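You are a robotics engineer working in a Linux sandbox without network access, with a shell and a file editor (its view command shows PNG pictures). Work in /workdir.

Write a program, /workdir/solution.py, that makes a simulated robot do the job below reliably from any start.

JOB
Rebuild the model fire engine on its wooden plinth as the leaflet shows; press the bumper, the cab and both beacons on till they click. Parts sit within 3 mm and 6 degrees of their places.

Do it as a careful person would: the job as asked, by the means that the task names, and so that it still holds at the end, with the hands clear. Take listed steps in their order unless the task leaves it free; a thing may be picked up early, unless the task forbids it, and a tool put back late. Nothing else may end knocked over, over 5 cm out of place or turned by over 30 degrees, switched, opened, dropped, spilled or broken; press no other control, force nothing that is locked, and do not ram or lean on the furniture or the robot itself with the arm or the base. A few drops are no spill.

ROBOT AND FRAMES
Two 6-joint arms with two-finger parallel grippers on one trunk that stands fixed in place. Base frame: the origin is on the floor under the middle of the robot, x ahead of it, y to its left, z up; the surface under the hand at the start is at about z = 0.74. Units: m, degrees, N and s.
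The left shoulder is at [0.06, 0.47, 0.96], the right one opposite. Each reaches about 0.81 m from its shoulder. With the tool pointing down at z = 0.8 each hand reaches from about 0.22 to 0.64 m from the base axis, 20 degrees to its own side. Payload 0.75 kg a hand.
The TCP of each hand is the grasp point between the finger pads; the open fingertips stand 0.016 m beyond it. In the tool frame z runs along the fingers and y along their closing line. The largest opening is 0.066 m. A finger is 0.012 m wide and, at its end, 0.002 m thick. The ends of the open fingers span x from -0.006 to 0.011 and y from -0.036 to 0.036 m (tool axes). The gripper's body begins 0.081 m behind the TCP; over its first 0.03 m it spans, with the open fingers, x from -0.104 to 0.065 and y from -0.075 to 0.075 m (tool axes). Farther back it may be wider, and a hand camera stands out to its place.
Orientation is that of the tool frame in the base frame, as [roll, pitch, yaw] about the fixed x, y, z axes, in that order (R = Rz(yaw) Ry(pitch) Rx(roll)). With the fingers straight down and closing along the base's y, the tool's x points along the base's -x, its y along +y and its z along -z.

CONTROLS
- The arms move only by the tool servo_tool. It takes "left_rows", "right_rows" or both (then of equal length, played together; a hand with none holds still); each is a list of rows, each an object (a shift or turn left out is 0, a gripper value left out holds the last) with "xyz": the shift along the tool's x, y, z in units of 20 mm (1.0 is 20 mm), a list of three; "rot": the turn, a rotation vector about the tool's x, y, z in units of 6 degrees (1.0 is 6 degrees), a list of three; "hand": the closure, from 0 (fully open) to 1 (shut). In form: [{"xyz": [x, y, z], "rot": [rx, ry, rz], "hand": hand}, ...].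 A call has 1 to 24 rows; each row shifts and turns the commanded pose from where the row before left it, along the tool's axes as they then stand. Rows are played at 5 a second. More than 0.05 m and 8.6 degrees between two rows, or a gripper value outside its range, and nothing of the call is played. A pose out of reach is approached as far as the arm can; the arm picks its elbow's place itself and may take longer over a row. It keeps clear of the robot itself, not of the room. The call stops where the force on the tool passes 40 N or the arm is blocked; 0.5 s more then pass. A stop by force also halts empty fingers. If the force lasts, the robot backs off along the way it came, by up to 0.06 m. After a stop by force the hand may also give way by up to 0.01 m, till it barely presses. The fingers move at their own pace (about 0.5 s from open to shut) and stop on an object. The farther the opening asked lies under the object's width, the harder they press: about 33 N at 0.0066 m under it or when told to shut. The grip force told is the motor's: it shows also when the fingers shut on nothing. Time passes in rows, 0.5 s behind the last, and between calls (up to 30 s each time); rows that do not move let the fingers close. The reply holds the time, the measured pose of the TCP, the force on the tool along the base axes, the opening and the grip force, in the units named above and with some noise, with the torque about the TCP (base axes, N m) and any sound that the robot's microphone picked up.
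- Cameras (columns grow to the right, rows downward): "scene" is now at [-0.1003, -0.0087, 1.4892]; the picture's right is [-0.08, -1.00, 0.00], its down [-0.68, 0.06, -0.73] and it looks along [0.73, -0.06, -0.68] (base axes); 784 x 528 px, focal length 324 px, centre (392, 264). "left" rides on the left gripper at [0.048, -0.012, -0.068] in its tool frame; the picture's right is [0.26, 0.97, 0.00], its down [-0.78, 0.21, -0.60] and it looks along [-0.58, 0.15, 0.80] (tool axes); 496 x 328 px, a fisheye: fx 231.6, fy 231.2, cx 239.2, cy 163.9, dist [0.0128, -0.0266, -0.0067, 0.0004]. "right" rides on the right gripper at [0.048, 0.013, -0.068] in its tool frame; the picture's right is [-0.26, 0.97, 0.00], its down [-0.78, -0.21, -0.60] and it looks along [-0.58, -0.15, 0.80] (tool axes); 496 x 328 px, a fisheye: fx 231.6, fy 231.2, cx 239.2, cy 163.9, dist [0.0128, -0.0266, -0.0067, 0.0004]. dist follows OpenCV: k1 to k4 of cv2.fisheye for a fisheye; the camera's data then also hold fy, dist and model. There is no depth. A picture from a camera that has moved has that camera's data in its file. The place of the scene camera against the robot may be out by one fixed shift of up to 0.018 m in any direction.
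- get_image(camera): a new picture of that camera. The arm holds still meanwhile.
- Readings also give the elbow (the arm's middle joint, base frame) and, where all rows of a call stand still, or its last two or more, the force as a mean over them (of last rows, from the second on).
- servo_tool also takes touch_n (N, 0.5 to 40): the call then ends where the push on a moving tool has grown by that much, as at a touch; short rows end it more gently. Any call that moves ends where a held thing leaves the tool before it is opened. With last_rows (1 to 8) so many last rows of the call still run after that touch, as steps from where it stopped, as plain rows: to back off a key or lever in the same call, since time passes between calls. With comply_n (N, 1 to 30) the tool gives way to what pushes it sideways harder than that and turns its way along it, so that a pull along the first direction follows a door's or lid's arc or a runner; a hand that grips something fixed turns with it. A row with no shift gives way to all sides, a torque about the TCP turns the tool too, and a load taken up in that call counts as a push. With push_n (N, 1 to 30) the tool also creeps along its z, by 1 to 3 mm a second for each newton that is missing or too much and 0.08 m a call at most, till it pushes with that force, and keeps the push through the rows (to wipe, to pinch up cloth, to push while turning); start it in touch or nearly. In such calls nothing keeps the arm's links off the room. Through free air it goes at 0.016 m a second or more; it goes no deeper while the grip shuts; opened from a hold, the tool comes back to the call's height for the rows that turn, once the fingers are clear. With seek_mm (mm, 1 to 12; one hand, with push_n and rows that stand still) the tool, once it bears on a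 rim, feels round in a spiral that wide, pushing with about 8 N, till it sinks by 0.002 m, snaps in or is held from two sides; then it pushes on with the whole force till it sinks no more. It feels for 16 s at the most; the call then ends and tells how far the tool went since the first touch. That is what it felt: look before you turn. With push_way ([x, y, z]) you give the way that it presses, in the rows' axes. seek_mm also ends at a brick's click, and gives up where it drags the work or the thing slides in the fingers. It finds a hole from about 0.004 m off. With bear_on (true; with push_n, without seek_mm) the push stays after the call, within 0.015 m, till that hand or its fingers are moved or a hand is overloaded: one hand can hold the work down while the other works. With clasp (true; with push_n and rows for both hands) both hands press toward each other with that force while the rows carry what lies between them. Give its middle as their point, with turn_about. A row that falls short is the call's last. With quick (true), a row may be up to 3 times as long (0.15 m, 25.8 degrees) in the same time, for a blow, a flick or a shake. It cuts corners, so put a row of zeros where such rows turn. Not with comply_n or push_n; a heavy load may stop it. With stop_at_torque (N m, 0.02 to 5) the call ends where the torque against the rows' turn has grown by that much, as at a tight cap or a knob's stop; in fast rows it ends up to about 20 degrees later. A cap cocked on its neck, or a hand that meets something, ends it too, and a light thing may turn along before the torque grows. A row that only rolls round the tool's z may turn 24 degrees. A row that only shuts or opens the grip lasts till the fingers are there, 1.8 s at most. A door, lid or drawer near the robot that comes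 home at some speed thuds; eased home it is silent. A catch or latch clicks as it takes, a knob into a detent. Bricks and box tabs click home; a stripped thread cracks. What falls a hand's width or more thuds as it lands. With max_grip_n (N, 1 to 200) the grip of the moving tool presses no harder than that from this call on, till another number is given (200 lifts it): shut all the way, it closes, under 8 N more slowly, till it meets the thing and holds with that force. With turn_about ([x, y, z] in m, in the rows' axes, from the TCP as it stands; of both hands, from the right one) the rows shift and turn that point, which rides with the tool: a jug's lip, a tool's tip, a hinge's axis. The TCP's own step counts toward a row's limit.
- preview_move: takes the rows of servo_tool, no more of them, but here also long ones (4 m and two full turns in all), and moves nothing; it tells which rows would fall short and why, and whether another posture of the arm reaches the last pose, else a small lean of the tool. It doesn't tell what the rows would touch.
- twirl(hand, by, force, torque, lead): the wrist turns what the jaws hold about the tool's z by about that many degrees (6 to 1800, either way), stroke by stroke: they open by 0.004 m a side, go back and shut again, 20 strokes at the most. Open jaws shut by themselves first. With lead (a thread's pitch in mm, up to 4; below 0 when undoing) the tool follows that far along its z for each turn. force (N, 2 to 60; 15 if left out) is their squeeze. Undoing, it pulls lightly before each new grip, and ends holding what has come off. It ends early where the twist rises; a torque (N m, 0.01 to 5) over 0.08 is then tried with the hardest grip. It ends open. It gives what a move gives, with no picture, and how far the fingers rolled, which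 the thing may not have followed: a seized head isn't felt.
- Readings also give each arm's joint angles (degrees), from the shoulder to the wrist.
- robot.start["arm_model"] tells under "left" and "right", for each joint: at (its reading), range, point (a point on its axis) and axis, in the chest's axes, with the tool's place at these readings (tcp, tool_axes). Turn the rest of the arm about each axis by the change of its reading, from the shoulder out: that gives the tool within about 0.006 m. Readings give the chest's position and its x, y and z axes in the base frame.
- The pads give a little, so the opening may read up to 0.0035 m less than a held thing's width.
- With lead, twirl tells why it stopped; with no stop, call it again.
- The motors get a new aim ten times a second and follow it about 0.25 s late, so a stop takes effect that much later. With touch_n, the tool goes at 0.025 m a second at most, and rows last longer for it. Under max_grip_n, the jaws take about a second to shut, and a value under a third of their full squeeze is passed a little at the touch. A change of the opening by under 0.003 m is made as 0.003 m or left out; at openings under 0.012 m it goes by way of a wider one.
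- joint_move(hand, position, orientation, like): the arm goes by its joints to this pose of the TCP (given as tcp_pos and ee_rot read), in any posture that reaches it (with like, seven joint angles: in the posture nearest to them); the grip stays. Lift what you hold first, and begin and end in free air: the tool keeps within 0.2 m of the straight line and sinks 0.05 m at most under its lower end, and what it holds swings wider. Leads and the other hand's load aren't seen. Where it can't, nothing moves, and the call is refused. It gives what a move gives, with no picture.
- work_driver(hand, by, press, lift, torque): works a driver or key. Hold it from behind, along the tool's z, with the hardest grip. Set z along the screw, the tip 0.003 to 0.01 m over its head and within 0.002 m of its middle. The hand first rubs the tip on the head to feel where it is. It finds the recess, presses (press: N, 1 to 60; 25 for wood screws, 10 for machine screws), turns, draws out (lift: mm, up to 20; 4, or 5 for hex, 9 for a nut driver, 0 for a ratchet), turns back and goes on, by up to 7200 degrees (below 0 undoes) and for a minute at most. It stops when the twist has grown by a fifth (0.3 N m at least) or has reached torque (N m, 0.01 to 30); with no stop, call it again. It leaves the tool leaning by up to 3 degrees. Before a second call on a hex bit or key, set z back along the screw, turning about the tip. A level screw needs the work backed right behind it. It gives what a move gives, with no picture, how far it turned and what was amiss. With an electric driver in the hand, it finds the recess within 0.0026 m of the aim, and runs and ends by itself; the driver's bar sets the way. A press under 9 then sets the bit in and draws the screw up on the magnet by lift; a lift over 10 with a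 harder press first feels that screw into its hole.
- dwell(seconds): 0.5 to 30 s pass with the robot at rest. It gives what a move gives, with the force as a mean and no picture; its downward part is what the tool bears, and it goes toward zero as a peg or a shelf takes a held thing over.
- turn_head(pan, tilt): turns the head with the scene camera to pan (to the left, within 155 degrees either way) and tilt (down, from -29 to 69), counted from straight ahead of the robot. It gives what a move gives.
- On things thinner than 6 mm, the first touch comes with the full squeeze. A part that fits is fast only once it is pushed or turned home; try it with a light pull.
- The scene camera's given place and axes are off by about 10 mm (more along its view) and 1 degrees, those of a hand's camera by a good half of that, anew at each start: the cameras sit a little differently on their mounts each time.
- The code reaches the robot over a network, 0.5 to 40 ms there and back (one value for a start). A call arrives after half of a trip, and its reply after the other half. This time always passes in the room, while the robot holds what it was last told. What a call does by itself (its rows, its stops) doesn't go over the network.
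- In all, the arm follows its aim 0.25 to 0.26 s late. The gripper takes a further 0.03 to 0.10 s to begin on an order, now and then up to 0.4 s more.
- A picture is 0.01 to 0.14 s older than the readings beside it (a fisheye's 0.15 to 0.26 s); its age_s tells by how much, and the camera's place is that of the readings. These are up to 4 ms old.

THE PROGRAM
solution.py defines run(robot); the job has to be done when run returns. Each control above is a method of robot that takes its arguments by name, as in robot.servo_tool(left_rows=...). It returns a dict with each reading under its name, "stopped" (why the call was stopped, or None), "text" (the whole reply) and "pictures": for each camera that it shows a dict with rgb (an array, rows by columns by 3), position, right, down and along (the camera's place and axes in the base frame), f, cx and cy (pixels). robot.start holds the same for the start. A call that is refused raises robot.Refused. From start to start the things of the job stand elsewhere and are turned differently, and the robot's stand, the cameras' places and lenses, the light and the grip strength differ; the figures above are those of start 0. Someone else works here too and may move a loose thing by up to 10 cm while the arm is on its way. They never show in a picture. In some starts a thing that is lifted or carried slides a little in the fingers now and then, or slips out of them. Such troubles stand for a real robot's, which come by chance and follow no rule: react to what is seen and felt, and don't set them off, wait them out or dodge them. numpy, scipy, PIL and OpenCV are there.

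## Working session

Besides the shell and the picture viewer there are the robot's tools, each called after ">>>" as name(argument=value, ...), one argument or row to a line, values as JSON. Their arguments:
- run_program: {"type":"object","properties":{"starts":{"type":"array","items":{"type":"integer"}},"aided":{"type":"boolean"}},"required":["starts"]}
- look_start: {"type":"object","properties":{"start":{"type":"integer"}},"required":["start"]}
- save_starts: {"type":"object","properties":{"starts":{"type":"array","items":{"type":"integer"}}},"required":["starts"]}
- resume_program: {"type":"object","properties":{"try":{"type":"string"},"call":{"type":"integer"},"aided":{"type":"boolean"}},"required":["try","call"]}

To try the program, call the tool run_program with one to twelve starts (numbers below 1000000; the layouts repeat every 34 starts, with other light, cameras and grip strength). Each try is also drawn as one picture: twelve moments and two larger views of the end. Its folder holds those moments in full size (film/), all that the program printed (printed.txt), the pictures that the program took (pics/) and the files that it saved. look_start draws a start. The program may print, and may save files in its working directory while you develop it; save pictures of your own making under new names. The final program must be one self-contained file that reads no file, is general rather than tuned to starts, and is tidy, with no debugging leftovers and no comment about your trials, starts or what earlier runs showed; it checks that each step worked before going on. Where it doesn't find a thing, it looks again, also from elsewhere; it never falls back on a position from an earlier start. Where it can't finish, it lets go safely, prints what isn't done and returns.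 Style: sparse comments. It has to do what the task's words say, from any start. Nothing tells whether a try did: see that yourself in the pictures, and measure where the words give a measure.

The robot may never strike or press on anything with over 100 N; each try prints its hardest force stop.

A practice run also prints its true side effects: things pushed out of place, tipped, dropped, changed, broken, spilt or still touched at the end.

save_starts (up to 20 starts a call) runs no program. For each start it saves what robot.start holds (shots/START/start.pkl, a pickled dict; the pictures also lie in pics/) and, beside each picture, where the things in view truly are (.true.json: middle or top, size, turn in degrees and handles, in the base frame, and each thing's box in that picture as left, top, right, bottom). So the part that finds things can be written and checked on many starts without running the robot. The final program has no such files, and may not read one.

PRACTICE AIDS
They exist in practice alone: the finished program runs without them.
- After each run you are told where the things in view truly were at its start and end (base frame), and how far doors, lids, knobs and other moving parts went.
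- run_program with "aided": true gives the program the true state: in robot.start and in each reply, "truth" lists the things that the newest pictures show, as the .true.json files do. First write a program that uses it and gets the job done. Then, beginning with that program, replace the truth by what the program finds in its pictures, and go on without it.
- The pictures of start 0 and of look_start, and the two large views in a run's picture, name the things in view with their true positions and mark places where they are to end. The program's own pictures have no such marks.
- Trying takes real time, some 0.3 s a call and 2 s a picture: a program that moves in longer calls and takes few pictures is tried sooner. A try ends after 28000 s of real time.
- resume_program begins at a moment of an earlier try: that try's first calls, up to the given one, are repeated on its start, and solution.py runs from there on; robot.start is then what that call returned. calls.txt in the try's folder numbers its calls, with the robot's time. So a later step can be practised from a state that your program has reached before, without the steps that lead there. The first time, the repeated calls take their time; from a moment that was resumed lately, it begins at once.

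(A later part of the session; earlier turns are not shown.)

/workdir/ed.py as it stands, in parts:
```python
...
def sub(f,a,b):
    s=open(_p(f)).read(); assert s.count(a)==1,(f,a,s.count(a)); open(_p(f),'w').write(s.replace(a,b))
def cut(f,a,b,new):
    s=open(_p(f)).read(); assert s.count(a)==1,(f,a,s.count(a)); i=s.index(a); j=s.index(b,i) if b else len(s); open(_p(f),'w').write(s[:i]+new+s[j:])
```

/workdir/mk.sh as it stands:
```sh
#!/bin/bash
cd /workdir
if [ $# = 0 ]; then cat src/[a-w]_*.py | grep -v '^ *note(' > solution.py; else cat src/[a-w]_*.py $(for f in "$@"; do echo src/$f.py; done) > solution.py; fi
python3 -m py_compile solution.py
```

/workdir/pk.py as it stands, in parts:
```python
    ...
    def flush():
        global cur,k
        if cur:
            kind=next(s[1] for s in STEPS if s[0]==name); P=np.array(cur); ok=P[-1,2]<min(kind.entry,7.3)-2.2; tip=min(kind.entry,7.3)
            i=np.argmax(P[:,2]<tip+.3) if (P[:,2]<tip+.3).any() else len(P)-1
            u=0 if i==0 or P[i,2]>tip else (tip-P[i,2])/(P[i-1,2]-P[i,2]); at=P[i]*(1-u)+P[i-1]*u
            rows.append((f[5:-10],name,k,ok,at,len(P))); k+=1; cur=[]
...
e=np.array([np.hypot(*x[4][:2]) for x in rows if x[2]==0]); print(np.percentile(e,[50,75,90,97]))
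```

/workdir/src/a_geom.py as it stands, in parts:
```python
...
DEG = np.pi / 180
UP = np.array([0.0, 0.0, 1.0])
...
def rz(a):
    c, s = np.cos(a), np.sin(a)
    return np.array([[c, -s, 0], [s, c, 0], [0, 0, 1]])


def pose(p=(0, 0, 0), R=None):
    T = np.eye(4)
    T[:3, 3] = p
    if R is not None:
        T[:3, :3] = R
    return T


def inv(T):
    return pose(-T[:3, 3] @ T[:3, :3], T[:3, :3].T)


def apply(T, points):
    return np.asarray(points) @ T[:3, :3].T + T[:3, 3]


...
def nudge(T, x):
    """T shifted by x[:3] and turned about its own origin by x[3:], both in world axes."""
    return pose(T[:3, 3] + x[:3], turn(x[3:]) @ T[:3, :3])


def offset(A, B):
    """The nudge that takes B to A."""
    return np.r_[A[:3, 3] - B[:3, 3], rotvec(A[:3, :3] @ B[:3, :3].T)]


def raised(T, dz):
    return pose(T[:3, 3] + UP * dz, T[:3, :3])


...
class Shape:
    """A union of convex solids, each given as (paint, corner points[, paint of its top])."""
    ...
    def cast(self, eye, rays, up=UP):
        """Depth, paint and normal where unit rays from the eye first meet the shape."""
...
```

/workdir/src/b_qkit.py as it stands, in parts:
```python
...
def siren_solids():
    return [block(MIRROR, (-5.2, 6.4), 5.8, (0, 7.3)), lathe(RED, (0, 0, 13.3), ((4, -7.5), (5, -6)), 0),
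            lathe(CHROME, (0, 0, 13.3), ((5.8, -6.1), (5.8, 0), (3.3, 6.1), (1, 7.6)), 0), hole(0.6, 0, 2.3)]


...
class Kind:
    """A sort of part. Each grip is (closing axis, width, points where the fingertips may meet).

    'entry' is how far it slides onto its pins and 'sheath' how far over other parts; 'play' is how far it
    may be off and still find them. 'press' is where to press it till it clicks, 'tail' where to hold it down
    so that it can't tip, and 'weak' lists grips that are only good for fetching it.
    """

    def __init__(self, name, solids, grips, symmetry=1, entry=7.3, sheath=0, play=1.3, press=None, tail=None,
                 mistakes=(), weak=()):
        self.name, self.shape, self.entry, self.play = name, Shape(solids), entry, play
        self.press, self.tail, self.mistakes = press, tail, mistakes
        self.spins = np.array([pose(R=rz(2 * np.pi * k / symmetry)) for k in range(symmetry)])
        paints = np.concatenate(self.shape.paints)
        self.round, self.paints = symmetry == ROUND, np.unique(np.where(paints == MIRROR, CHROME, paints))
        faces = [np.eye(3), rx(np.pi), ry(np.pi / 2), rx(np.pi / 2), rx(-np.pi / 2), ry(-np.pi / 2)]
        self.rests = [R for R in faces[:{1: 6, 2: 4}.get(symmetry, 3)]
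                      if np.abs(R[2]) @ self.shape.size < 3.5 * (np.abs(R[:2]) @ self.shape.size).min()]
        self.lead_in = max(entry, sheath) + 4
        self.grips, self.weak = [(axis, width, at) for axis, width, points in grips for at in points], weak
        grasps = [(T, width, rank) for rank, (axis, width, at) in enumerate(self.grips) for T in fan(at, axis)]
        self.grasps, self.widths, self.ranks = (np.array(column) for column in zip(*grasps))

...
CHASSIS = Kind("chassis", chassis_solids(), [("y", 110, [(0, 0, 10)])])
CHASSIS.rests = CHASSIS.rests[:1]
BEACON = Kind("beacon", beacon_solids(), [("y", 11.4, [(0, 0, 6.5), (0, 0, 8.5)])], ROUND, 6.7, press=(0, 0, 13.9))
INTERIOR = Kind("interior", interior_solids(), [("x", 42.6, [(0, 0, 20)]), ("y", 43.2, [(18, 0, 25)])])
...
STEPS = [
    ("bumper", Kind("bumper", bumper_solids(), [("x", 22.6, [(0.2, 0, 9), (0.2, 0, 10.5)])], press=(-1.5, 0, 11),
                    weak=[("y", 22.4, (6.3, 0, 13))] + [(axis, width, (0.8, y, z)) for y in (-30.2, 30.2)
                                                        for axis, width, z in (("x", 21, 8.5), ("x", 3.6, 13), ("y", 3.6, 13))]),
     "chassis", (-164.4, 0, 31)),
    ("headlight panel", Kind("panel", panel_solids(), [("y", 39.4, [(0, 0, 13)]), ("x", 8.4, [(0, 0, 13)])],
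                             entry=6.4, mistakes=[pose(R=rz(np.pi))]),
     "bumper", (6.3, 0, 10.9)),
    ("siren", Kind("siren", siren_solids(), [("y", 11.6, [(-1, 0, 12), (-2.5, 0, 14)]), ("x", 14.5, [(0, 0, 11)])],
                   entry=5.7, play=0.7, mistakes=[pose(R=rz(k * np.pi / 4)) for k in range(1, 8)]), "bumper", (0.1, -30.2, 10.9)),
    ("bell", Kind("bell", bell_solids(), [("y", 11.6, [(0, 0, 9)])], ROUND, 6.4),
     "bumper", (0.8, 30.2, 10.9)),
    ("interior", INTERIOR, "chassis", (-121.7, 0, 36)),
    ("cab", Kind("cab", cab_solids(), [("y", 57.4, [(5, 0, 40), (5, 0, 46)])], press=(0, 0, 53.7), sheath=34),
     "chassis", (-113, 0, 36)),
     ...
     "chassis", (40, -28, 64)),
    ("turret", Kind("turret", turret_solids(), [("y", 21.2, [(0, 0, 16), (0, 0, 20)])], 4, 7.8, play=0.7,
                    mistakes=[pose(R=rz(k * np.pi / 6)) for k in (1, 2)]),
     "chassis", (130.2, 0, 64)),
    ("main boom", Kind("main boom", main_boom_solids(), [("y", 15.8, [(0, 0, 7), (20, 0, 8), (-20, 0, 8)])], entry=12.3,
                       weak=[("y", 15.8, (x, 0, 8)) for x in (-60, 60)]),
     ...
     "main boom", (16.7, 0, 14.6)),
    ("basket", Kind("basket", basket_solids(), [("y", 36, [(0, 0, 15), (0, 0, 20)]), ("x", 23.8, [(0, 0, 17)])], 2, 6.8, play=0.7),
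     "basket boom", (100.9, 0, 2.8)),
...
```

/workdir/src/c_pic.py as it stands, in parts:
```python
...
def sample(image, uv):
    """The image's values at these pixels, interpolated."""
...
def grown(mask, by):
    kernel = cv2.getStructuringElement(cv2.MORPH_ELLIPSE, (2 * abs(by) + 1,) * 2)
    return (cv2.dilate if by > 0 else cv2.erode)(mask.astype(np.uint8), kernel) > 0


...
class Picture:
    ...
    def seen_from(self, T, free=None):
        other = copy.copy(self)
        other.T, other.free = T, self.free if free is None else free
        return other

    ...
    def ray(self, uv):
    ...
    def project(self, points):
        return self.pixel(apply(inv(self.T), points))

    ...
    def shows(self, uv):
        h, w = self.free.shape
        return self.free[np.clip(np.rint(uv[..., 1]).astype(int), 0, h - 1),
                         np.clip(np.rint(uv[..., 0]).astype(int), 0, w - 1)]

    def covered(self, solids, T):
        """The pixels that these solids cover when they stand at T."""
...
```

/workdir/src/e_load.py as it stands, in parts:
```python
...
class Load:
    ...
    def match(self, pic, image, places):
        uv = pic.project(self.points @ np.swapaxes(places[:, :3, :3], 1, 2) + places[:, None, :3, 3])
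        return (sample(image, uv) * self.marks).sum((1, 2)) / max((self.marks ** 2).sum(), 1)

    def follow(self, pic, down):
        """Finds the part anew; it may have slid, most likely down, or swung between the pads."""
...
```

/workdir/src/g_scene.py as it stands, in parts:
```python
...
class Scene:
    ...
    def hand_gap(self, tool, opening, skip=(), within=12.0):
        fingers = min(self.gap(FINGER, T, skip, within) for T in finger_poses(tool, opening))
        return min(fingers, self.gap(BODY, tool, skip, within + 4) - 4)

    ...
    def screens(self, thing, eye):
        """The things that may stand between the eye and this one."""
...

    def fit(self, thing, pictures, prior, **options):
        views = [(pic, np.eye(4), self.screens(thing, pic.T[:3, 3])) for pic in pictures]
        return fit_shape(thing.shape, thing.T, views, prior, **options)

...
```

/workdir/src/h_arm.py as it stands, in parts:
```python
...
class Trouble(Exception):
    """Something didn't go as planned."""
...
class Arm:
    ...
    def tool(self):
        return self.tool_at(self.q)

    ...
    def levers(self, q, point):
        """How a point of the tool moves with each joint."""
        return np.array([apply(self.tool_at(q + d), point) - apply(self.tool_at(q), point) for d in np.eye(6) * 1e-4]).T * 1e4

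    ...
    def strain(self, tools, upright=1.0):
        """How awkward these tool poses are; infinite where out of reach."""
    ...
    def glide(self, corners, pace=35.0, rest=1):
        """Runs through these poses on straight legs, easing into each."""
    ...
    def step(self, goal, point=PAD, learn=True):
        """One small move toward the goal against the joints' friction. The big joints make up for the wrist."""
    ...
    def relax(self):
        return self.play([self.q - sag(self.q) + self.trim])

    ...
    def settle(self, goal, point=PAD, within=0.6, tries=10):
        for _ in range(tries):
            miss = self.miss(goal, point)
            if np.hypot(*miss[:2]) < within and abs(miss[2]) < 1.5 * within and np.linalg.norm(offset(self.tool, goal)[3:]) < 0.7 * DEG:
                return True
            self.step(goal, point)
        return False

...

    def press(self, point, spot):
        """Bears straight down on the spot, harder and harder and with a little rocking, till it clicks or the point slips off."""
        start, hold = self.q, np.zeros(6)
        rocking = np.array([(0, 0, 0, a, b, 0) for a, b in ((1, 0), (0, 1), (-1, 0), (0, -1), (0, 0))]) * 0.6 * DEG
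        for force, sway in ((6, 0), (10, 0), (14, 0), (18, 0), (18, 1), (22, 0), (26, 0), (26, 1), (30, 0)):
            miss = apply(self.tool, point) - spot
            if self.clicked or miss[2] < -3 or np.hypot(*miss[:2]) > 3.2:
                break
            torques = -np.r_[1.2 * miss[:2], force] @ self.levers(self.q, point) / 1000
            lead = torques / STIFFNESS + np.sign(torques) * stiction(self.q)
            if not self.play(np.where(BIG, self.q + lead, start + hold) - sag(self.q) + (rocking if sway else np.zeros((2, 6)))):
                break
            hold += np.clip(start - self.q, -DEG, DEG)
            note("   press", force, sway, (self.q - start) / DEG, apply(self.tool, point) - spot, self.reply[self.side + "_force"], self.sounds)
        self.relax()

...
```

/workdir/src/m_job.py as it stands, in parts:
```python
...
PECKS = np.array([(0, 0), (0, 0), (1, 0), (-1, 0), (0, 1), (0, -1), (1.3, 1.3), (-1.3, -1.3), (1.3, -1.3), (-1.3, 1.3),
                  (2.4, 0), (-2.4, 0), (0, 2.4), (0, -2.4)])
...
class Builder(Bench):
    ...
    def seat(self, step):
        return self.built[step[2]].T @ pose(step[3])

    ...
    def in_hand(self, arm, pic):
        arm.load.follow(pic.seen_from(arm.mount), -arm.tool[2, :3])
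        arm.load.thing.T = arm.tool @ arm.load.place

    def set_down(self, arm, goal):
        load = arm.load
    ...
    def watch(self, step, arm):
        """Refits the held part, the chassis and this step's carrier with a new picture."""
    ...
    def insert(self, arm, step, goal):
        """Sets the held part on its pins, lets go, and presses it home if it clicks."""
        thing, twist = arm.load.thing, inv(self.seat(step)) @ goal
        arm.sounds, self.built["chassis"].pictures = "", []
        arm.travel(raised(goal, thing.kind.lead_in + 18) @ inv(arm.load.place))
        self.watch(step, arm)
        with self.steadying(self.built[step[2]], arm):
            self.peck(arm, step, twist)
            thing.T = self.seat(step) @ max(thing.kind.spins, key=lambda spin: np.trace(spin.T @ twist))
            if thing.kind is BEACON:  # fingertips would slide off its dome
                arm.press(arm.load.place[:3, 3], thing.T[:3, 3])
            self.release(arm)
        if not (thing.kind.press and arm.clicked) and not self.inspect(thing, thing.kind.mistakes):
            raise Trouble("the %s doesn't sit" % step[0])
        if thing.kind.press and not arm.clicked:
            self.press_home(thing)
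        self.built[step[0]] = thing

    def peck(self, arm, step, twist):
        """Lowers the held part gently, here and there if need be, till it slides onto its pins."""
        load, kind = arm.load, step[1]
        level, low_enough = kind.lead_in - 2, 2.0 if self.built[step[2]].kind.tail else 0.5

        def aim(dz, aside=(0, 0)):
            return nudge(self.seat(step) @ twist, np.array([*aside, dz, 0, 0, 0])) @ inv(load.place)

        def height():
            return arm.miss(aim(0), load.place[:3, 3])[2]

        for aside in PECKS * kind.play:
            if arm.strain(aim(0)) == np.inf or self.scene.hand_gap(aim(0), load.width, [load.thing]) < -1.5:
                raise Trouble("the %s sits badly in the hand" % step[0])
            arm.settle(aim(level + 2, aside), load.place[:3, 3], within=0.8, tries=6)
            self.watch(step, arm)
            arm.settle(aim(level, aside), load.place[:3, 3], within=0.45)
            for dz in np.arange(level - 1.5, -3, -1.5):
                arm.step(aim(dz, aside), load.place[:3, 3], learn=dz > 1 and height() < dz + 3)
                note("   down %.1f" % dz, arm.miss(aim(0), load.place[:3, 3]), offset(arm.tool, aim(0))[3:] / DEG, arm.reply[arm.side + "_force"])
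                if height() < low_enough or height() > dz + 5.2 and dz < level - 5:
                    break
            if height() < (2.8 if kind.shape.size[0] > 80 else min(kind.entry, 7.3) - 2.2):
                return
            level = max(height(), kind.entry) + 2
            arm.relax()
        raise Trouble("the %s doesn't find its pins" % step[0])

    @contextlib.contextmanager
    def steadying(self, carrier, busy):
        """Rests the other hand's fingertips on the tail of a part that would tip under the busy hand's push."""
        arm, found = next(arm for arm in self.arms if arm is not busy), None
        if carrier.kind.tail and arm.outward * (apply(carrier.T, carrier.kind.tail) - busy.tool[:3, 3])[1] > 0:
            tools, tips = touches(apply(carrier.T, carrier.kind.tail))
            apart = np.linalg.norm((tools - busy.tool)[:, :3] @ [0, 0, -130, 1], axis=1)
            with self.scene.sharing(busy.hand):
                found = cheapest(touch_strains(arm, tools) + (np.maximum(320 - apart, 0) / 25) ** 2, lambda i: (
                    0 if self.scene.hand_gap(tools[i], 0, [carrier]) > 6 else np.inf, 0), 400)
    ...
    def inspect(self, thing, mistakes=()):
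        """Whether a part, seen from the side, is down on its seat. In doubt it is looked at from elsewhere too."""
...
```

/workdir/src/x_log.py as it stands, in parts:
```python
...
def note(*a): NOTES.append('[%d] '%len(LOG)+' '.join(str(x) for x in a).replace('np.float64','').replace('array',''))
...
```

```bash
cd /workdir && cat ed.py && grep -n "entry\|lead_in\|sheath" src/[a-w]*.py fake2.py p5.py | cut -c1-170 && cat > /tmp/e1.py <<'EOF'
from ed import *
K='src/b_qkit.py'
sub(K,"(3.3, 6.1), (1, 7.6)), 0)","(3.3, 6.3), (0.6, 8)), 0)")
sub(K,"((5.8, -6.1), (5.8, 0), ","((5.7, -6.1), (5.7, -0.6), ")
sub(K,"(-5.2, 6.4), 5.8, (0, 7.3))","(-5.2, 6.4), 5.8, (0, 7))")
sub(K,'("x", 14.5, [(0, 0, 11)])','("x", 15, [(0.6, 0, 11)])')
sub(K,"""    'entry' is how far it slides onto its pins and 'sheath' how far over other parts; 'play' is how far it
    may be off and still find them.""","""    'mouths' are the heights over its seat at which it has to find its way over other parts and onto its pins,
    and 'play' is how far it may be off there.""")
sub(K,"symmetry=1, entry=7.3, sheath=0, play","symmetry=1, mouths=(7.3,), play")
sub(K,"self.name, self.shape, self.entry, self.play = name, Shape(solids), entry, play","self.name, self.shape, self.mouths, self.play = name, Shape(solids), mouths, play")
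sub(K,"        self.lead_in = max(entry, sheath) + 4\n","")
sub(K,"ROUND, 6.7, press","ROUND, [6.7], press")
sub(K,"entry=6.4, mistakes","mouths=[6.4], mistakes")
sub(K,"entry=5.7, play","mouths=[5.7], play")
sub(K,"ROUND, 6.4)","ROUND, [6.4])")
sub(K,"sheath=34)","mouths=[34, 7.3])")
sub(K,"4, 7.8, play","4, [7.8], play")
sub(K,"entry=12.3,","mouths=[12.3, 7.6],")
sub(K,"2, 6.8, play","2, [6.8], play")
A='src/h_arm.py'
sub(A,"    def press(self, point, spot):",'''    def thread(self, goal, point, mouth, floor):
        """Lowers a point gently through a narrow place that lies so high over its goal, to 'floor' or till it is held up.

        Till it is through it keeps to its arc round the shoulder, so that it doesn't matter when that joint slips.
        """
        arc = self.levers(self.q, point)[:, 1]
        arc, dz, waits = arc / arc[2] - UP, mouth + 2, 0
        for _ in range(60):
            miss = self.miss(goal, point)
            height, askew = miss[2], np.linalg.norm(offset(self.tool, goal)[3:]) / DEG
            aside = np.hypot(*(miss - arc * (height - mouth))[:2])
            if dz == mouth + 2 and waits < 10 and (aside > 0.4 or askew > 0.7 or not mouth + 0.5 < height < mouth + 3.2):
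                waits += 1
            elif height < floor or dz < -2 or dz < min(height - 5.2, mouth - 3):
                break
            elif height > mouth - 0.5 and aside > 0.6 and waits < 15:
                waits, dz = waits + 1, max(dz, mouth + 0.5)
            else:
                dz -= 1.5
            self.step(pose(UP * dz + arc * (dz - mouth) * (height > mouth - 1.5)) @ goal, point, learn=dz > 1 and height < dz + 4.5)
            note("   down %.1f" % dz, self.miss(goal, point), offset(self.tool, goal)[3:] / DEG, self.reply[self.side + "_force"])
        return self.miss(goal, point)[2]

    def press(self, point, spot):''')
J='src/m_job.py'
cut(J,"    def peck(self","    @contextlib.contextmanager\n    def steadying",'''    def peck(self, arm, step, twist):
        """Lowers the held part gently, here and there if need be, till it slides onto its pins."""
        load, kind = arm.load, step[1]
        mouths, low_enough = kind.mouths, 2.0 if self.built[step[2]].kind.tail else 0.5

        def aim(aside):
            return nudge(self.seat(step) @ twist, np.r_[aside, 0, 0, 0, 0]) @ inv(load.place)

        for aside in PECKS * kind.play:
            if arm.strain(aim(aside)) == np.inf or self.scene.hand_gap(aim(aside), load.width, [load.thing]) < -2.5:
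                raise Trouble("the %s sits badly in the hand" % step[0])
            place = load.place
            arm.settle(raised(aim(aside), mouths[0] + 4), place[:3, 3], within=0.8, tries=6)
            self.watch(step, arm)
            if np.linalg.norm(apply(load.place - place, kind.shape.middle)) > 2.5:  # to be seen better from higher up
                load.place, mouths = place, kind.mouths
                arm.glide([raised(aim(aside), mouths[0] + 22)], pace=12)
                self.watch(step, arm)
                continue
            for mouth, floor in zip(mouths, [*np.add(mouths[1:], 3.5), low_enough]):
                if (height := arm.thread(aim(aside), load.place[:3, 3], mouth, floor)) > floor:
                    break
            if height < (2.8 if kind.shape.size[0] > 80 else min(mouths[-1], 7.3) - 2.2):
                return
            mouths = kind.mouths if height > mouths[-1] + 3 else mouths[-1:]
            arm.relax()
        raise Trouble("the %s doesn't find its pins" % step[0])

''')
sub(J,"thing.kind.lead_in + 18","thing.kind.mouths[0] + 22")
sub(J,'''        arm.load.follow(pic.seen_from(arm.mount), -arm.tool[2, :3])
''','''        arm.load.thing.T = arm.tool @ arm.load.place
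        arm.load.follow(pic.seen_from(arm.mount, pic.free & ~self.scene.hidden(arm.load.thing, pic)), -arm.tool[2, :3])
''')
sub(J,"not self.inspect(thing, thing.kind.mistakes)","not self.inspect(thing, [T for T in thing.kind.mistakes if T[0, 0] < -0.9])")
sub('src/g_scene.py',"    def fit(self, thing, pictures, prior, **options):",'''    def hidden(self, thing, pic):
        """Where in the picture other things stand before this one."""
        mask, eye = pic.covered(thing.shape.solids, thing.T), pic.T[:3, 3]
        rays = pic.ray(pic.pixels[mask]) @ pic.T[:3, :3].T
        own, *others = (shape.cast(apply(inv(T), eye), rays @ T[:3, :3])[0]
                        for shape, T in [(thing.shape, thing.T), *self.screens(thing, eye)])
        mask[mask] = np.isfinite(own) & (np.min([own, *others], 0) < own - 1)
        return grown(mask, 3)

    def fit(self, thing, pictures, prior, **options):''')
L='src/e_load.py'
sub(L,'''        uv = pic.project(self.points @ np.swapaxes(places[:, :3, :3], 1, 2) + places[:, None, :3, 3])
        return (sample(image, uv) * self.marks).sum((1, 2)) / max((self.marks ** 2).sum(), 1)''','''        uv = pic.project(self.points @ np.swapaxes(places[:, :3, :3], 1, 2) + places[:, None, :3, 3])
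        marks = self.marks * pic.shows(pic.project(apply(self.place, self.points)))[:, None]
        return (sample(image, uv) * marks).sum((1, 2)) / max((self.marks ** 2).sum(), 1)''')
EOF
./py /tmp/e1.py; grep -n "def covered" -A14 src/c_pic.py; grep -n "def seen_from" -A8 src/c_pic.py; grep -n "def shows" -A6 src/c_pic.py; grep -n "^def apply" -A3 src/a_geom.py;  grep -n "^def nudge" -A5 src/a_geom.py
```

```text
def _p(f): return '/workdir/src/'+f+('' if f.endswith('.py') else '.py')
def sub(f,a,b):
    s=open(_p(f)).read(); assert s.count(a)==1,(f,a,s.count(a)); open(_p(f),'w').write(s.replace(a,b))
def cut(f,a,b,new):
    s=open(_p(f)).read(); assert s.count(a)==1,(f,a,s.count(a)); i=s.index(a); j=s.index(b,i) if b else len(s); open(_p(f),'w').write(s[:i]+new+s[j:])
src/a_geom.py:175:            entry = np.where(slope < 0, t, -np.inf)
src/a_geom.py:176:            face, first = entry.argmax(1), entry.max(1)
src/b_qkit.py:135:    'entry' is how far it slides onto its pins and 'sheath' how far over other parts; 'play' is how far it
src/b_qkit.py:140:    def __init__(self, name, solids, grips, symmetry=1, entry=7.3, sheath=0, play=1.3, press=None, tail=None,
src/b_qkit.py:142:        self.name, self.shape, self.entry, self.play = name, Shape(solids), entry, play
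src/b_qkit.py:150:        self.lead_in = max(entry, sheath) + 4
src/b_qkit.py:194:                             entry=6.4, mistakes=[pose(R=rz(np.pi))]),
src/b_qkit.py:197:                   entry=5.7, play=0.7, mistakes=[pose(R=rz(k * np.pi / 4)) for k in range(1, 8)]), "bumper", (0.1, -30.2, 10.9)),
src/b_qkit.py:201:    ("cab", Kind("cab", cab_solids(), [("y", 57.4, [(5, 0, 40), (5, 0, 46)])], press=(0, 0, 53.7), sheath=34),
src/b_qkit.py:218:    ("main boom", Kind("main boom", main_boom_solids(), [("y", 15.8, [(0, 0, 7), (20, 0, 8), (-20, 0, 8)])], entry=12.3,
src/m_job.py:240:        arm.travel(raised(goal, thing.kind.lead_in + 18) @ inv(arm.load.place))
src/m_job.py:257:        level, low_enough = kind.lead_in - 2, 2.0 if self.built[step[2]].kind.tail else 0.5
src/m_job.py:276:            if height() < (2.8 if kind.shape.size[0] > 80 else min(kind.entry, 7.3) - 2.2):
src/m_job.py:278:            level = max(height(), kind.entry) + 2
94:    def covered(self, solids, T):
95-        """The pixels that these solids cover when they stand at T."""
96-        mask = np.zeros(self.free.shape, np.uint8)
97-        for _, points, *_ in solids:
98-            local = apply(inv(self.T) @ T, points)
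99-            if len(local) <= 16:
100-                t = np.linspace(0, 1, 12)[:, None, None, None]
101-                local = (local[:, None] * t + local[None] * (1 - t)).reshape(-1, 3)
102-            local = local[local[:, 2] > 0.2 * np.linalg.norm(local, axis=1)]
103-            if len(local) >= 3:
104-                cv2.fillConvexPoly(mask, cv2.convexHull(np.rint(self.pixel(local) * 8).astype(np.int32)), 1, shift=3)
105-        return mask > 0
106-
107-
108-def grid_marks(pic):
54:    def seen_from(self, T, free=None):
55-        other = copy.copy(self)
56-        other.T, other.free = T, self.free if free is None else free
57-        return other
58-
59-    def bend(self, t):
60-        k, s = self.dist, t * t
61-        return 1 + s * (k[0] + s * (k[1] + s * (k[2] + s * k[3])))
62-
89:    def shows(self, uv):
90-        h, w = self.free.shape
91-        return self.free[np.clip(np.rint(uv[..., 1]).astype(int), 0, h - 1),
92-                         np.clip(np.rint(uv[..., 0]).astype(int), 0, w - 1)]
93-
94-    def covered(self, solids, T):
95-        """The pixels that these solids cover when they stand at T."""
51:def apply(T, points):
52-    return np.asarray(points) @ T[:3, :3].T + T[:3, 3]
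53-
54-
67:def nudge(T, x):
68-    """T shifted by x[:3] and turned about its own origin by x[3:], both in world axes."""
69-    return pose(T[:3, 3] + x[:3], turn(x[3:]) @ T[:3, :3])
70-
71-
72-def offset(A, B):Traceback (most recent call last):
  File "/tmp/e1.py", line 3, in <module>
    sub(K,"(3.3, 6.1), (1, 7.6)), 0)","(3.3, 6.3), (0.6, 8)), 0)")
    ~~~^^^^^^^^^^^^^^^^^^^^^^^^^^^^^^^^^^^^^^^^^^^^^^^^^^^^^^^^^^^
  File "/workdir/ed.py", line 3, in sub
    s=open(_p(f)).read(); assert s.count(a)==1,(f,a,s.count(a)); open(_p(f),'w').write(s.replace(a,b))
      ~~~~^^^^^^^
FileNotFoundError: [Errno 2] No such file or directory: '/workdir/src/src/b_qkit.py'
```

```bash
cd /workdir && sed -i "s#'src/#'#g; s/if arm.strain(aim(aside)) == np.inf or self.scene.hand_gap(aim(aside), load.width, \[load.thing\]) < -2.5/if arm.strain(aim()) == np.inf or self.scene.hand_gap(aim(), load.width, [load.thing]) < -1.5/; s/def aim(aside):/def aim(aside=(0, 0)):/" /tmp/e1.py && ./py /tmp/e1.py && sed -i 's/min(kind.entry,7.3)/min(kind.mouths[-1],7.3)/g' pk.py && ./mk.sh x_log && cat /tmp/a1.py /tmp/a2.py ck.py p5.py
```

```text
from ck import *
print(builder('023_118'))
ks=builder('023_118'); k=max(ks)
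b=builder('023_118',k)
th=[t for t in b.loose if t.kind.name=='siren'][0]
print(th.T.round(2), th.lead)
for t in b.scene.things: print(t.kind.name if hasattr(t,'kind') and t.kind else None, t.T[:3,3].round(0))
grasps,widths,costs=th.kind.slanted(th.T[2,:3])
print(len(grasps))
for arm in b.arms:
    hs=hold_strains(arm,th.T@grasps)
    ok=np.isfinite(hs); print(arm.side, ok.sum())
    if ok.any():
        idx=np.argsort(hs+costs)[:ok.sum()]
        res=[]
        for i in idx[::max(len(idx)//400,1)]:
            tool=th.T@grasps[i]
            res.append((hs[i],costs[i],np.degrees(np.arccos(-tool[2,2])),b.scene.gap(BODY,tool,[th],20),b.scene.hand_gap(tool,widths[i]+5,[th],10),widths[i]))
        res=np.array(res); o=np.argsort(-res[:,4]); print(res[o[:8]].round(1)); o=np.argsort(res[:,2]); print(res[o[:8]].round(1))
from ck import *
ks=builder('023_118'); k=max(ks)
b=builder('023_118',k)
th=[t for t in b.loose if t.kind.name=='siren'][0]
print(b.robot.start['arm_model']['right'].keys() if hasattr(b,'robot') else '')
for j in b.robot.start['arm_model']['right'].get('joints',[]): print(j)
p=th.centre+[0,0,3]
for arm in b.arms:
    res=[]
    for toward in range(-100,101,10):
        for lean in range(10,71,5):
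            Rs=[rz(toward*DEG)@ry(np.pi-lean*DEG)@rz(s*DEG) for s in range(0,360,15)]
            tools=np.array([pose(p,R)@pose(-PAD) for R in Rs])
            st=arm.strain(tools,0)
            for s,tool,c in zip(range(0,360,15),tools,st):
                if c<np.inf:
                    g=[b.scene.gap(Shape([sol],4) if 0 else BODY,tool,[th],20)]
                    res.append((toward,lean,s,c,g[0],min(b.scene.gap(FINGER,F,[th],10) for F in finger_poses(tool,22)),np.degrees(np.arcsin(tool[2,1])),np.degrees(np.arctan2(tool[1,1],tool[0,1])),np.degrees(arm.joints(tool)[1])))
    res=np.array(res); print(arm.side,len(res))
    if len(res):
        o=np.argsort(-np.minimum(res[:,4]-4,res[:,5])); print(res[o[:25]].round(1))
from dev import *
_note=note
exec(open('/workdir/src/x_log.py').read().split('LOG=[]')[0])
src=open('/workdir/src/x_log.py').read(); ALLKINDS=KINDS
exec(src[src.index('def restore'):src.index('_transfer=Builder.transfer')])
class Rb:
    Refused=Exception
def builder(d,call=None):
    start,cs=pickle.load(open('/workdir/runs/%s/ckpt.pkl'%d.replace('_','_start'),'rb'))
    if call is None: return {k:c['tag'] for k,c in cs.items()}
    r=Rb(); r.start=start; b=Builder(r); restore(b,cs[call]); return b
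from p2 import *
class Ld: pass
for s in map(int,sys.argv[1:]):
    W,P,sc,arms,parts=setup(s); sc.midline=W[1,3]; seats={'chassis':P['chassis']}; out=[]; t0=time.time(); tm=0
    e=sc.things[1]
    while min(gap_between(t.shape,t.T,e.shape,e.T,30) for t in parts.values())<20:
        e.T=e.T@pose((2,-5*np.sign(sum(t.centre[1] for t in parts.values() if gap_between(t.shape,t.T,e.shape,e.T,30)<20)),0))
    for n,k,c,at in STEPS:
        seats[n]=seats[c]@pose(at)
        if n not in parts: parts[n]=Thing(k.shape,seats[n],k); sc.things.append(parts[n]); continue
        t=parts[n]; txt=''; t1=time.time(); seat=reachable_seat(arms,sc,t,seats[n]); p=None; i=1
        if seat is None: txt='NOSEAT'
        elif seat[2,2]<.999: txt='tip%.0f '%(np.arccos(seat[2,2])/DEG)
        for i in range(3) if seat is not None else ():
            lean=lambda T:np.arccos(-(T@p.grasp)[2,2])/DEG
            p=plan_transfer(arms,sc,t,seat)
            if p is None:
                p=plan_fetch(arms,sc,t)
                if p is None: txt+='NONE%s'%t.centre[:2].round(); break
                y=p.grasp[:3,1]; txt+='fetch %s%.0f(lean %.0f roll %.0f yaw %.0f w %.0f/%.0f) '%(p.arm.side[0],p.cost,lean(t.T),np.arcsin(abs(y[2]))/DEG,np.arctan2(*sorted(np.abs(y[:2])))/DEG,p.width,p.opening)
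                a=p.arm; a.load=Ld(); a.load.place=inv(p.grasp); a.load.width=p.width; p=plan_transfer(arms,sc,t,seat,holder=a,direct=False); a.load=None
                if p is None: txt+='NOREST'; break
            txt+='%s%.0f(%.0f>%.0f)'%(p.arm.side[0].upper(),p.cost,lean(t.T@p.spin),lean(p.goal)); t.T=p.goal
            if p.final: break
        t.T=seats[n]; tm=max(tm,time.time()-t1)
        if p is None or p.cost>9 or 'f' in txt or 'tip' in txt or i>1: out.append(n+':'+txt)
        elif i: out.append(n[:3]+'2')
    print(s,'t=%.0f/%.0f'%(time.time()-t0,tm),'; '.join(out),flush=True)
```

>>> run_program(
  starts=[129,130,131,132,133,134],
  aided=true,
)

```text
start 129: the program ran to its end; ended at 1810 s after 1641 calls; force stops 0; side effects: none; picture: runs/031_start129/film.png
truly, at the start (base frame, m): fire engine chassis middle [0.511, -0.047, 0.784], turned -90.0 degrees; headlight panel middle [0.525, 0.312, 0.757], turned 90.0 degrees; siren middle [0.688, 0.211, 0.75], turned -23.0 degrees; cab interior middle [0.388, 0.402, 0.763], turned 55.0 degrees; engine cover middle [0.401, 0.189, 0.761], turned 25.0 degrees; tool locker middle [0.506, -0.29, 0.755], turned 3.0 degrees; yellow ladder middle [0.488, -0.391, 0.755], turned -83.0 degrees; boom cradle middle [0.413, -0.306, 0.767], turned 49.0 degrees; boom turret middle [0.563, -0.443, 0.764], turned -58.0 degrees; main boom middle [0.401, -0.052, 0.758], turned -88.0 degrees; basket boom middle [0.336, -0.039, 0.754], turned -91.0 degrees; rescue basket middle [0.331, -0.232, 0.76], turned 6.0 degrees; front bumper middle [0.622, 0.326, 0.755], turned 93.0 degrees; fire engine cab middle [0.373, 0.31, 0.778], turned 84.0 degrees; amber beacon middle [0.297, 0.222,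 0.755], turned 66.0 degrees; amber beacon middle [0.377, 0.146, 0.755], turned -54.0 degrees
truly, at the end (base frame, m): fire engine chassis middle [0.513, -0.048, 0.784], turned -90.0 degrees; headlight panel middle [0.513, 0.11, 0.8], turned -89.0 degrees; siren middle [0.483, 0.115, 0.8], turned -92.0 degrees; cab interior middle [0.513, 0.073, 0.801], turned -90.0 degrees; engine cover middle [0.513, 0.009, 0.809], turned 90.0 degrees; tool locker middle [0.484, -0.088, 0.819], turned 90.0 degrees; boom cradle middle [0.513, -0.022, 0.831], turned 90.0 degrees; boom turret middle [0.512, -0.178, 0.828], turned -90.0 degrees; main boom middle [0.513, -0.093, 0.848], turned -91.0 degrees; basket boom middle [0.512, -0.111, 0.858], turned -91.0 degrees; rescue basket middle [0.51, -0.211, 0.868], turned 89.0 degrees; front bumper middle [0.513, 0.116, 0.788], turned -90.0 degrees; fire engine cab middle [0.513, 0.065, 0.814], turned -90.0 degrees; amber beacon middle [0.529, 0.074, 0.845], turned -80.0 degrees; amber beacon middle [0.497, 0.074, 0.845], turned -12.0 degrees
built 16 calls 1641 pictures 180 troubles []

start 130: the program ran to its end; ended at 2266 s after 1780 calls; force stops 0; side effects: none; picture: runs/031_start130/film.png
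truly, at the start (base frame, m): fire engine chassis middle [0.55, -0.14, 0.784], turned -91.0 degrees; headlight panel middle [0.572, 0.08, 0.757], turned -103.0 degrees; siren middle [0.631, 0.246, 0.758], turned -148.0 degrees; cab interior middle [0.375, 0.122, 0.765], turned -82.0 degrees; engine cover middle [0.355, 0.199, 0.761], turned 72.0 degrees; tool locker middle [0.714, -0.373, 0.747], turned -173.0 degrees; yellow ladder middle [0.605, -0.486, 0.755], turned -88.0 degrees; boom cradle middle [0.356, -0.438, 0.767], turned 102.0 degrees; boom turret middle [0.407, -0.385, 0.764], turned -75.0 degrees; main boom middle [0.426, -0.095, 0.758], turned -78.0 degrees; basket boom middle [0.37, -0.151, 0.754], turned -90.0 degrees; rescue basket middle [0.359, -0.294, 0.76], turned 86.0 degrees; front bumper middle [0.604, 0.149, 0.756], turned 5.0 degrees; fire engine cab middle [0.468, 0.164, 0.778], turned -124.0 degrees; amber beacon middle [0.468, 0.289, 0.755], turned -64.0 degrees; amber beacon middle [0.334, -0.185, 0.755], turned -150.0 degrees
truly, at the end (base frame, m): fire engine chassis middle [0.549, -0.14, 0.784], turned -91.0 degrees; headlight panel middle [0.55, 0.017, 0.8], turned -89.0 degrees; brass bell middle [0.58, 0.022, 0.799], turned 85.0 degrees; siren middle [0.52, 0.023, 0.8], turned -89.0 degrees; cab interior middle [0.55, -0.019, 0.801], turned -90.0 degrees; engine cover middle [0.549, -0.083, 0.809], turned 89.0 degrees; tool locker middle [0.52, -0.18, 0.819], turned -90.0 degrees; boom cradle middle [0.549, -0.114, 0.831], turned 89.0 degrees; boom turret middle [0.548, -0.27, 0.828], turned -91.0 degrees; main boom middle [0.549, -0.185, 0.848], turned -91.0 degrees; basket boom middle [0.549, -0.203, 0.858], turned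 -91.0 degrees; rescue basket middle [0.548, -0.302, 0.868], turned 89.0 degrees; front bumper middle [0.55, 0.024, 0.788], turned -90.0 degrees; fire engine cab middle [0.55, -0.028, 0.814], turned -90.0 degrees; amber beacon middle [0.566, -0.018, 0.845], turned -77.0 degrees
built 16 calls 1780 pictures 217 troubles [' bumper things have been moved', ' bumper things have been moved', " headlight panel the panel isn't where it was"]

start 131: the program ran to its end; ended at 1628 s after 1385 calls; force stops 0; side effects: none; picture: runs/031_start131/film.png
truly, at the start (base frame, m): fire engine chassis middle [0.511, -0.047, 0.784], turned -90.0 degrees; headlight panel middle [0.644, 0.228, 0.749], turned -66.0 degrees; brass bell middle [0.521, 0.313, 0.756], turned -60.0 degrees; siren middle [0.622, 0.294, 0.75], turned 26.0 degrees; cab interior middle [0.397, 0.289, 0.765], turned 144.0 degrees; engine cover middle [0.409, 0.213, 0.761], turned -80.0 degrees; tool locker middle [0.611, -0.342, 0.755], turned 135.0 degrees; yellow ladder middle [0.479, -0.397, 0.755], turned 26.0 degrees; boom cradle middle [0.369, -0.314, 0.767], turned 83.0 degrees; boom turret middle [0.31, -0.352, 0.764], turned 96.0 degrees; main boom middle [0.358, -0.189, 0.758], turned 88.0 degrees; basket boom middle [0.308, -0.077, 0.754], turned -97.0 degrees; rescue basket middle [0.404, -0.486, 0.76], turned 151.0 degrees; front bumper middle [0.5, 0.279, 0.756], turned -88.0 degrees; fire engine cab middle [0.569, 0.408, 0.776], turned -61.0 degrees; amber beacon middle [0.321, 0.284, 0.755], turned 68.0 degrees
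truly, at the end (base frame, m): fire engine chassis middle [0.512, -0.047, 0.784], turned -90.0 degrees; headlight panel middle [0.513, 0.11, 0.8], turned -90.0 degrees; siren middle [0.483, 0.116, 0.8], turned -90.0 degrees; cab interior middle [0.513, 0.074, 0.801], turned -90.0 degrees; engine cover middle [0.513, 0.01, 0.809], turned 90.0 degrees; tool locker middle [0.484, -0.087, 0.819], turned -91.0 degrees; boom cradle middle [0.513, -0.021, 0.831], turned -91.0 degrees; boom turret middle [0.511, -0.178, 0.828], turned 90.0 degrees; main boom middle [0.512, -0.093, 0.848], turned -91.0 degrees; basket boom middle [0.512, -0.11, 0.858], turned -91.0 degrees; rescue basket middle [0.511, -0.21, 0.868], turned -91.0 degrees; front bumper middle [0.513, 0.117, 0.788], turned -90.0 degrees; fire engine cab middle [0.513, 0.065, 0.814], turned -91.0 degrees; amber beacon middle [0.529, 0.075, 0.845], turned -130.0 degrees; amber beacon middle [0.497, 0.075, 0.845], turned 65.0 degrees
built 16 calls 1385 pictures 171 troubles [" engine cover the cover isn't where it was"]

start 132: the program ran to its end; ended at 1503 s after 1346 calls; force stops 0; side effects: none; picture: runs/031_start132/film.png
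truly, at the start (base frame, m): fire engine chassis middle [0.511, -0.047, 0.784], turned -90.0 degrees; headlight panel middle [0.606, 0.095, 0.757], turned 154.0 degrees; brass bell middle [0.59, 0.263, 0.756], turned -9.0 degrees; siren middle [0.496, 0.206, 0.758], turned -156.0 degrees; cab interior middle [0.381, 0.226, 0.765], turned -89.0 degrees; engine cover middle [0.315, 0.134, 0.761], turned -44.0 degrees; tool locker middle [0.58, -0.405, 0.755], turned -42.0 degrees; yellow ladder middle [0.479, -0.399, 0.755], turned 94.0 degrees; boom cradle middle [0.335, -0.386, 0.767], turned 74.0 degrees; boom turret middle [0.38, -0.3, 0.764], turned 106.0 degrees; main boom middle [0.401, -0.052, 0.758], turned -88.0 degrees; basket boom middle [0.331, -0.062, 0.754], turned -89.0 degrees; rescue basket middle [0.409, -0.414, 0.76], turned 14.0 degrees; front bumper middle [0.575, 0.202, 0.756], turned -18.0 degrees; fire engine cab middle [0.393, 0.388, 0.778], turned -52.0 degrees; amber beacon middle [0.293, -0.056, 0.755], turned -46.0 degrees
truly, at the end (base frame, m): fire engine chassis middle [0.511, -0.047, 0.784], turned -90.0 degrees; headlight panel middle [0.511, 0.11, 0.8], turned -89.0 degrees; siren middle [0.481, 0.116, 0.8], turned -90.0 degrees; cab interior middle [0.511, 0.074, 0.801], turned -90.0 degrees; engine cover middle [0.511, 0.01, 0.809], turned 90.0 degrees; tool locker middle [0.483, -0.087, 0.819], turned -90.0 degrees; boom cradle middle [0.511, -0.021, 0.831], turned -90.0 degrees; boom turret middle [0.511, -0.177, 0.828], turned 90.0 degrees; main boom middle [0.512, -0.092, 0.848], turned -90.0 degrees; basket boom middle [0.512, -0.11, 0.858], turned -90.0 degrees; rescue basket middle [0.512, -0.209, 0.868], turned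 90.0 degrees; front bumper middle [0.511, 0.117, 0.788], turned -90.0 degrees; fire engine cab middle [0.511, 0.065, 0.814], turned -90.0 degrees; amber beacon middle [0.495, 0.075, 0.845], turned -22.0 degrees
built 16 calls 1346 pictures 155 troubles []

start 133: the program ran to its end; ended at 1400 s after 1239 calls; force stops 0; side effects: none; picture: runs/031_start133/film.png
truly, at the start (base frame, m): fire engine chassis middle [0.511, -0.047, 0.784], turned -90.0 degrees; headlight panel middle [0.583, 0.334, 0.757], turned -145.0 degrees; siren middle [0.56, 0.294, 0.758], turned -30.0 degrees; cab interior middle [0.344, 0.2, 0.765], turned -129.0 degrees; engine cover middle [0.492, 0.362, 0.761], turned -95.0 degrees; tool locker middle [0.578, -0.414, 0.755], turned -145.0 degrees; yellow ladder middle [0.523, -0.321, 0.755], turned -49.0 degrees; boom cradle middle [0.29, -0.33, 0.767], turned 147.0 degrees; boom turret middle [0.356, -0.261, 0.764], turned -172.0 degrees; main boom middle [0.401, -0.052, 0.758], turned -88.0 degrees; basket boom middle [0.334, 0.025, 0.754], turned -87.0 degrees; rescue basket middle [0.298, -0.247, 0.76], turned -25.0 degrees; front bumper middle [0.495, 0.278, 0.756], turned 56.0 degrees; fire engine cab middle [0.313, 0.291, 0.778], turned -104.0 degrees; amber beacon middle [0.318, -0.153, 0.755], turned -45.0 degrees; amber beacon middle [0.391, 0.342, 0.755], turned 142.0 degrees
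truly, at the end (base frame, m): fire engine chassis middle [0.511, -0.047, 0.784], turned -90.0 degrees; headlight panel middle [0.511, 0.11, 0.8], turned -89.0 degrees; siren middle [0.481, 0.116, 0.8], turned -91.0 degrees; cab interior middle [0.511, 0.075, 0.801], turned -90.0 degrees; engine cover middle [0.511, 0.01, 0.809], turned -90.0 degrees; tool locker middle [0.483, -0.087, 0.819], turned -90.0 degrees; boom cradle middle [0.511, -0.021, 0.831], turned 90.0 degrees; boom turret middle [0.512, -0.177, 0.828], turned 180.0 degrees; main boom middle [0.511, -0.092, 0.848], turned -90.0 degrees; basket boom middle [0.511, -0.109, 0.858], turned -89.0 degrees; rescue basket middle [0.513, -0.209, 0.868], turned 90.0 degrees; front bumper middle [0.511, 0.117, 0.788], turned -90.0 degrees; fire engine cab middle [0.511, 0.065, 0.814], turned -90.0 degrees; amber beacon middle [0.495, 0.075, 0.845], turned 29.0 degrees
built 16 calls 1239 pictures 150 troubles []

start 134: the program ran to its end; ended at 1563 s after 1247 calls; force stops 0; side effects: none; picture: runs/031_start134/film.png
truly, at the start (base frame, m): fire engine chassis middle [0.52, -0.041, 0.784], turned -89.0 degrees; headlight panel middle [0.621, 0.289, 0.749], turned 5.0 degrees; brass bell middle [0.57, 0.252, 0.756], turned 3.0 degrees; siren middle [0.514, 0.282, 0.758], turned 173.0 degrees; cab interior middle [0.293, 0.09, 0.765], turned -108.0 degrees; engine cover middle [0.281, -0.022, 0.761], turned -6.0 degrees; tool locker middle [0.514, -0.263, 0.755], turned -179.0 degrees; yellow ladder middle [0.639, -0.328, 0.747], turned 46.0 degrees; boom cradle middle [0.292, -0.2, 0.767], turned 92.0 degrees; boom turret middle [0.311, -0.367, 0.764], turned -59.0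 degrees; main boom middle [0.386, -0.046, 0.758], turned -87.0 degrees; basket boom middle [0.341, -0.078, 0.754], turned 87.0 degrees; rescue basket middle [0.432, -0.468, 0.76], turned 14.0 degrees; front bumper middle [0.577, 0.204, 0.756], turned 89.0 degrees; fire engine cab middle [0.385, 0.395, 0.778], turned -49.0 degrees; amber beacon middle [0.398, 0.072, 0.755], turned 177.0 degrees
truly, at the end (base frame, m): fire engine chassis middle [0.521, -0.041, 0.784], turned -89.0 degrees; headlight panel middle [0.518, 0.117, 0.8], turned -88.0 degrees; siren middle [0.488, 0.121, 0.8], turned -90.0 degrees; cab interior middle [0.519, 0.08, 0.801], turned -89.0 degrees; engine cover middle [0.52, 0.016, 0.809], turned -89.0 degrees; tool locker middle [0.493, -0.081, 0.819], turned -89.0 degrees; boom cradle middle [0.52, -0.015, 0.831], turned -89.0 degrees; boom turret middle [0.523, -0.171, 0.828], turned -179.0 degrees; main boom middle [0.521, -0.086, 0.848], turned -89.0 degrees; basket boom middle [0.522, -0.103, 0.858], turned -89.0 degrees; rescue basket middle [0.525, -0.203, 0.868], turned 91.0 degrees; front bumper middle [0.518, 0.123, 0.788], turned -89.0 degrees; fire engine cab middle [0.519, 0.072, 0.814], turned -89.0 degrees; amber beacon middle [0.503, 0.081, 0.845], turned -169.0 degrees; amber beacon middle [0.535, 0.081, 0.845], turned 9.0 degrees
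built 16 calls 1247 pictures 156 troubles []
```

```bash
cd /workdir; ./py pk.py 031 | cut -c1-130; cat > fin.py <<'EOF'
# last truth of every part against its seat: fin.py glob
from dev import *
N={'bumper':'front bumper','headlight panel':'headlight panel','siren':'siren','bell':'brass bell','interior':'cab interior','cab':'fire engine cab','left beacon':'amber beacon','right beacon':'amber beacon','cradle':'boom cradle','engine cover':'engine cover','ladder':'yellow ladder','locker':'tool locker','turret':'boom turret','main boom':'main boom','basket boom':'basket boom','basket':'rescue basket','chassis':'fire engine chassis'}
for d in sorted(sum((glob.glob('runs/%s*/log.pkl'%a) for a in sys.argv[1:]),[])):
    log=pickle.load(open(d,'rb'))['log']; tr={}; got={}; seats={'chassis':np.zeros(3)}
    for name,kind,car,at in STEPS: seats[name]=seats[car]+at
    for _,_,r in log:
        for t in r.get('truth') or []:
            tr[t['name']]=t
        for t in r.get('truth') or []:
            for name,kind,car,at in STEPS:
                if N[name]==t['name'] and N['chassis'] in tr:
                    c=tr[N['chassis']]; e=(np.array(t['centre'])-c['centre'])*1000@rz(c['yaw']*DEG)-(seats[name]+kind.shape.middle-CHASSIS.shape.middle)
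                    if 'beacon' in name and np.abs(e).max()>10 and name in got: continue
                    fold=360/len(kind.spins); got[name]=(e,(t['yaw']-c['yaw']+fold/2)%fold-fold/2 if not kind.round else 0,t.get('tilt',0))
    bad=['%s %s yaw %.0f tilt %s'%(k,e.round(1),y,t) for k,(e,y,t) in got.items() if np.linalg.norm(e)>2.6 or abs(y)>3 or t>2]
    print(d[5:-8],len(got),'snaps',sum('snap' in (r.get('heard') or '') for _,_,r in log),'maxerr %.1f'%max(np.linalg.norm(e) for e,_,_ in got.values()),bad)
EOF
./py fin.py 031; grep -h "SITS" runs/031*/notes.txt | awk '{l=$(NF-2); t=$NF; if (l<0.25||t<0.05) print}' | cut -c1-120; grep -c PRESS runs/031*/notes.txt; grep -h "cpu" runs/031*/notes.txt
```

```text
bumper           n  6 first ok  6 pecks [6] err med 0.46 p90 1.33 fail at []
headlight panel  n  6 first ok  6 pecks [6] err med 0.87 p90 1.68 fail at []
siren            n  6 first ok  6 pecks [6] err med 0.46 p90 0.84 fail at []
bell             n  6 first ok  6 pecks [6] err med 0.61 p90 1.08 fail at []
interior         n  6 first ok  6 pecks [6] err med 0.56 p90 1.53 fail at []
cab              n  6 first ok  5 pecks [6, 1, 1, 1, 1, 1, 1, 1, 1, 1] err med 0.97 p90 1.88 fail at [[1.6, -1.5]]
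left beacon      n  6 first ok  5 pecks [6, 1] err med 0.63 p90 1.29 fail at [[0.3, -1.6]]
right beacon     n  6 first ok  5 pecks [6, 1, 1, 1] err med 0.79 p90 1.08 fail at [[-0.8, -0.2]]
engine cover     n  6 first ok  6 pecks [6] err med 0.73 p90 1.65 fail at []
cradle           n  6 first ok  6 pecks [6] err med 0.50 p90 0.87 fail at []
ladder           n  6 first ok  6 pecks [6] err med 0.44 p90 1.34 fail at []
locker           n  6 first ok  6 pecks [6] err med 0.59 p90 0.97 fail at []
turret           n  6 first ok  6 pecks [6] err med 0.54 p90 0.67 fail at []
main boom        n  6 first ok  6 pecks [6] err med 0.21 p90 0.44 fail at []
basket boom      n  6 first ok  6 pecks [6] err med 0.40 p90 1.17 fail at []
basket           n  6 first ok  6 pecks [6] err med 0.71 p90 0.88 fail at []
[0.61 0.92 1.51 1.72]
031_start129 16 snaps 4 maxerr 3.0 ['basket [ 0.3 -3.  -0.1] yaw -1 tilt 0']
031_start130 16 snaps 4 maxerr 2.4 []
031_start131 16 snaps 4 maxerr 2.5 []
031_start132 16 snaps 4 maxerr 1.4 []
031_start133 16 snaps 4 maxerr 2.1 []
031_start134 16 snaps 5 maxerr 1.6 []
[297]    SITS panel 53 0.14 0.05 0.57 -0.14 0.26 0.06 lead 0.20 there 0.51
[420]    SITS siren 72 -0.03 0.01 0.70 -0.06 -0.04 -0.02 lead -0.07 there 0.64
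[324]    SITS panel 59 0.06 0.05 0.70 -0.10 0.05 -0.02 lead 0.20 there 0.51
[390]    SITS siren 66 -0.02 0.00 0.69 -0.02 -0.03 0.00 lead 0.23 there 0.60
runs/031_start129/notes.txt:2
runs/031_start130/notes.txt:3
runs/031_start131/notes.txt:2
runs/031_start132/notes.txt:2
runs/031_start133/notes.txt:2
runs/031_start134/notes.txt:2
[1641] cpu 156 rss 577
[1780] cpu 215 rss 753
[1385] cpu 140 rss 574
[1346] cpu 123 rss 565
[1239] cpu 125 rss 579
[1247] cpu 140 rss 595
```

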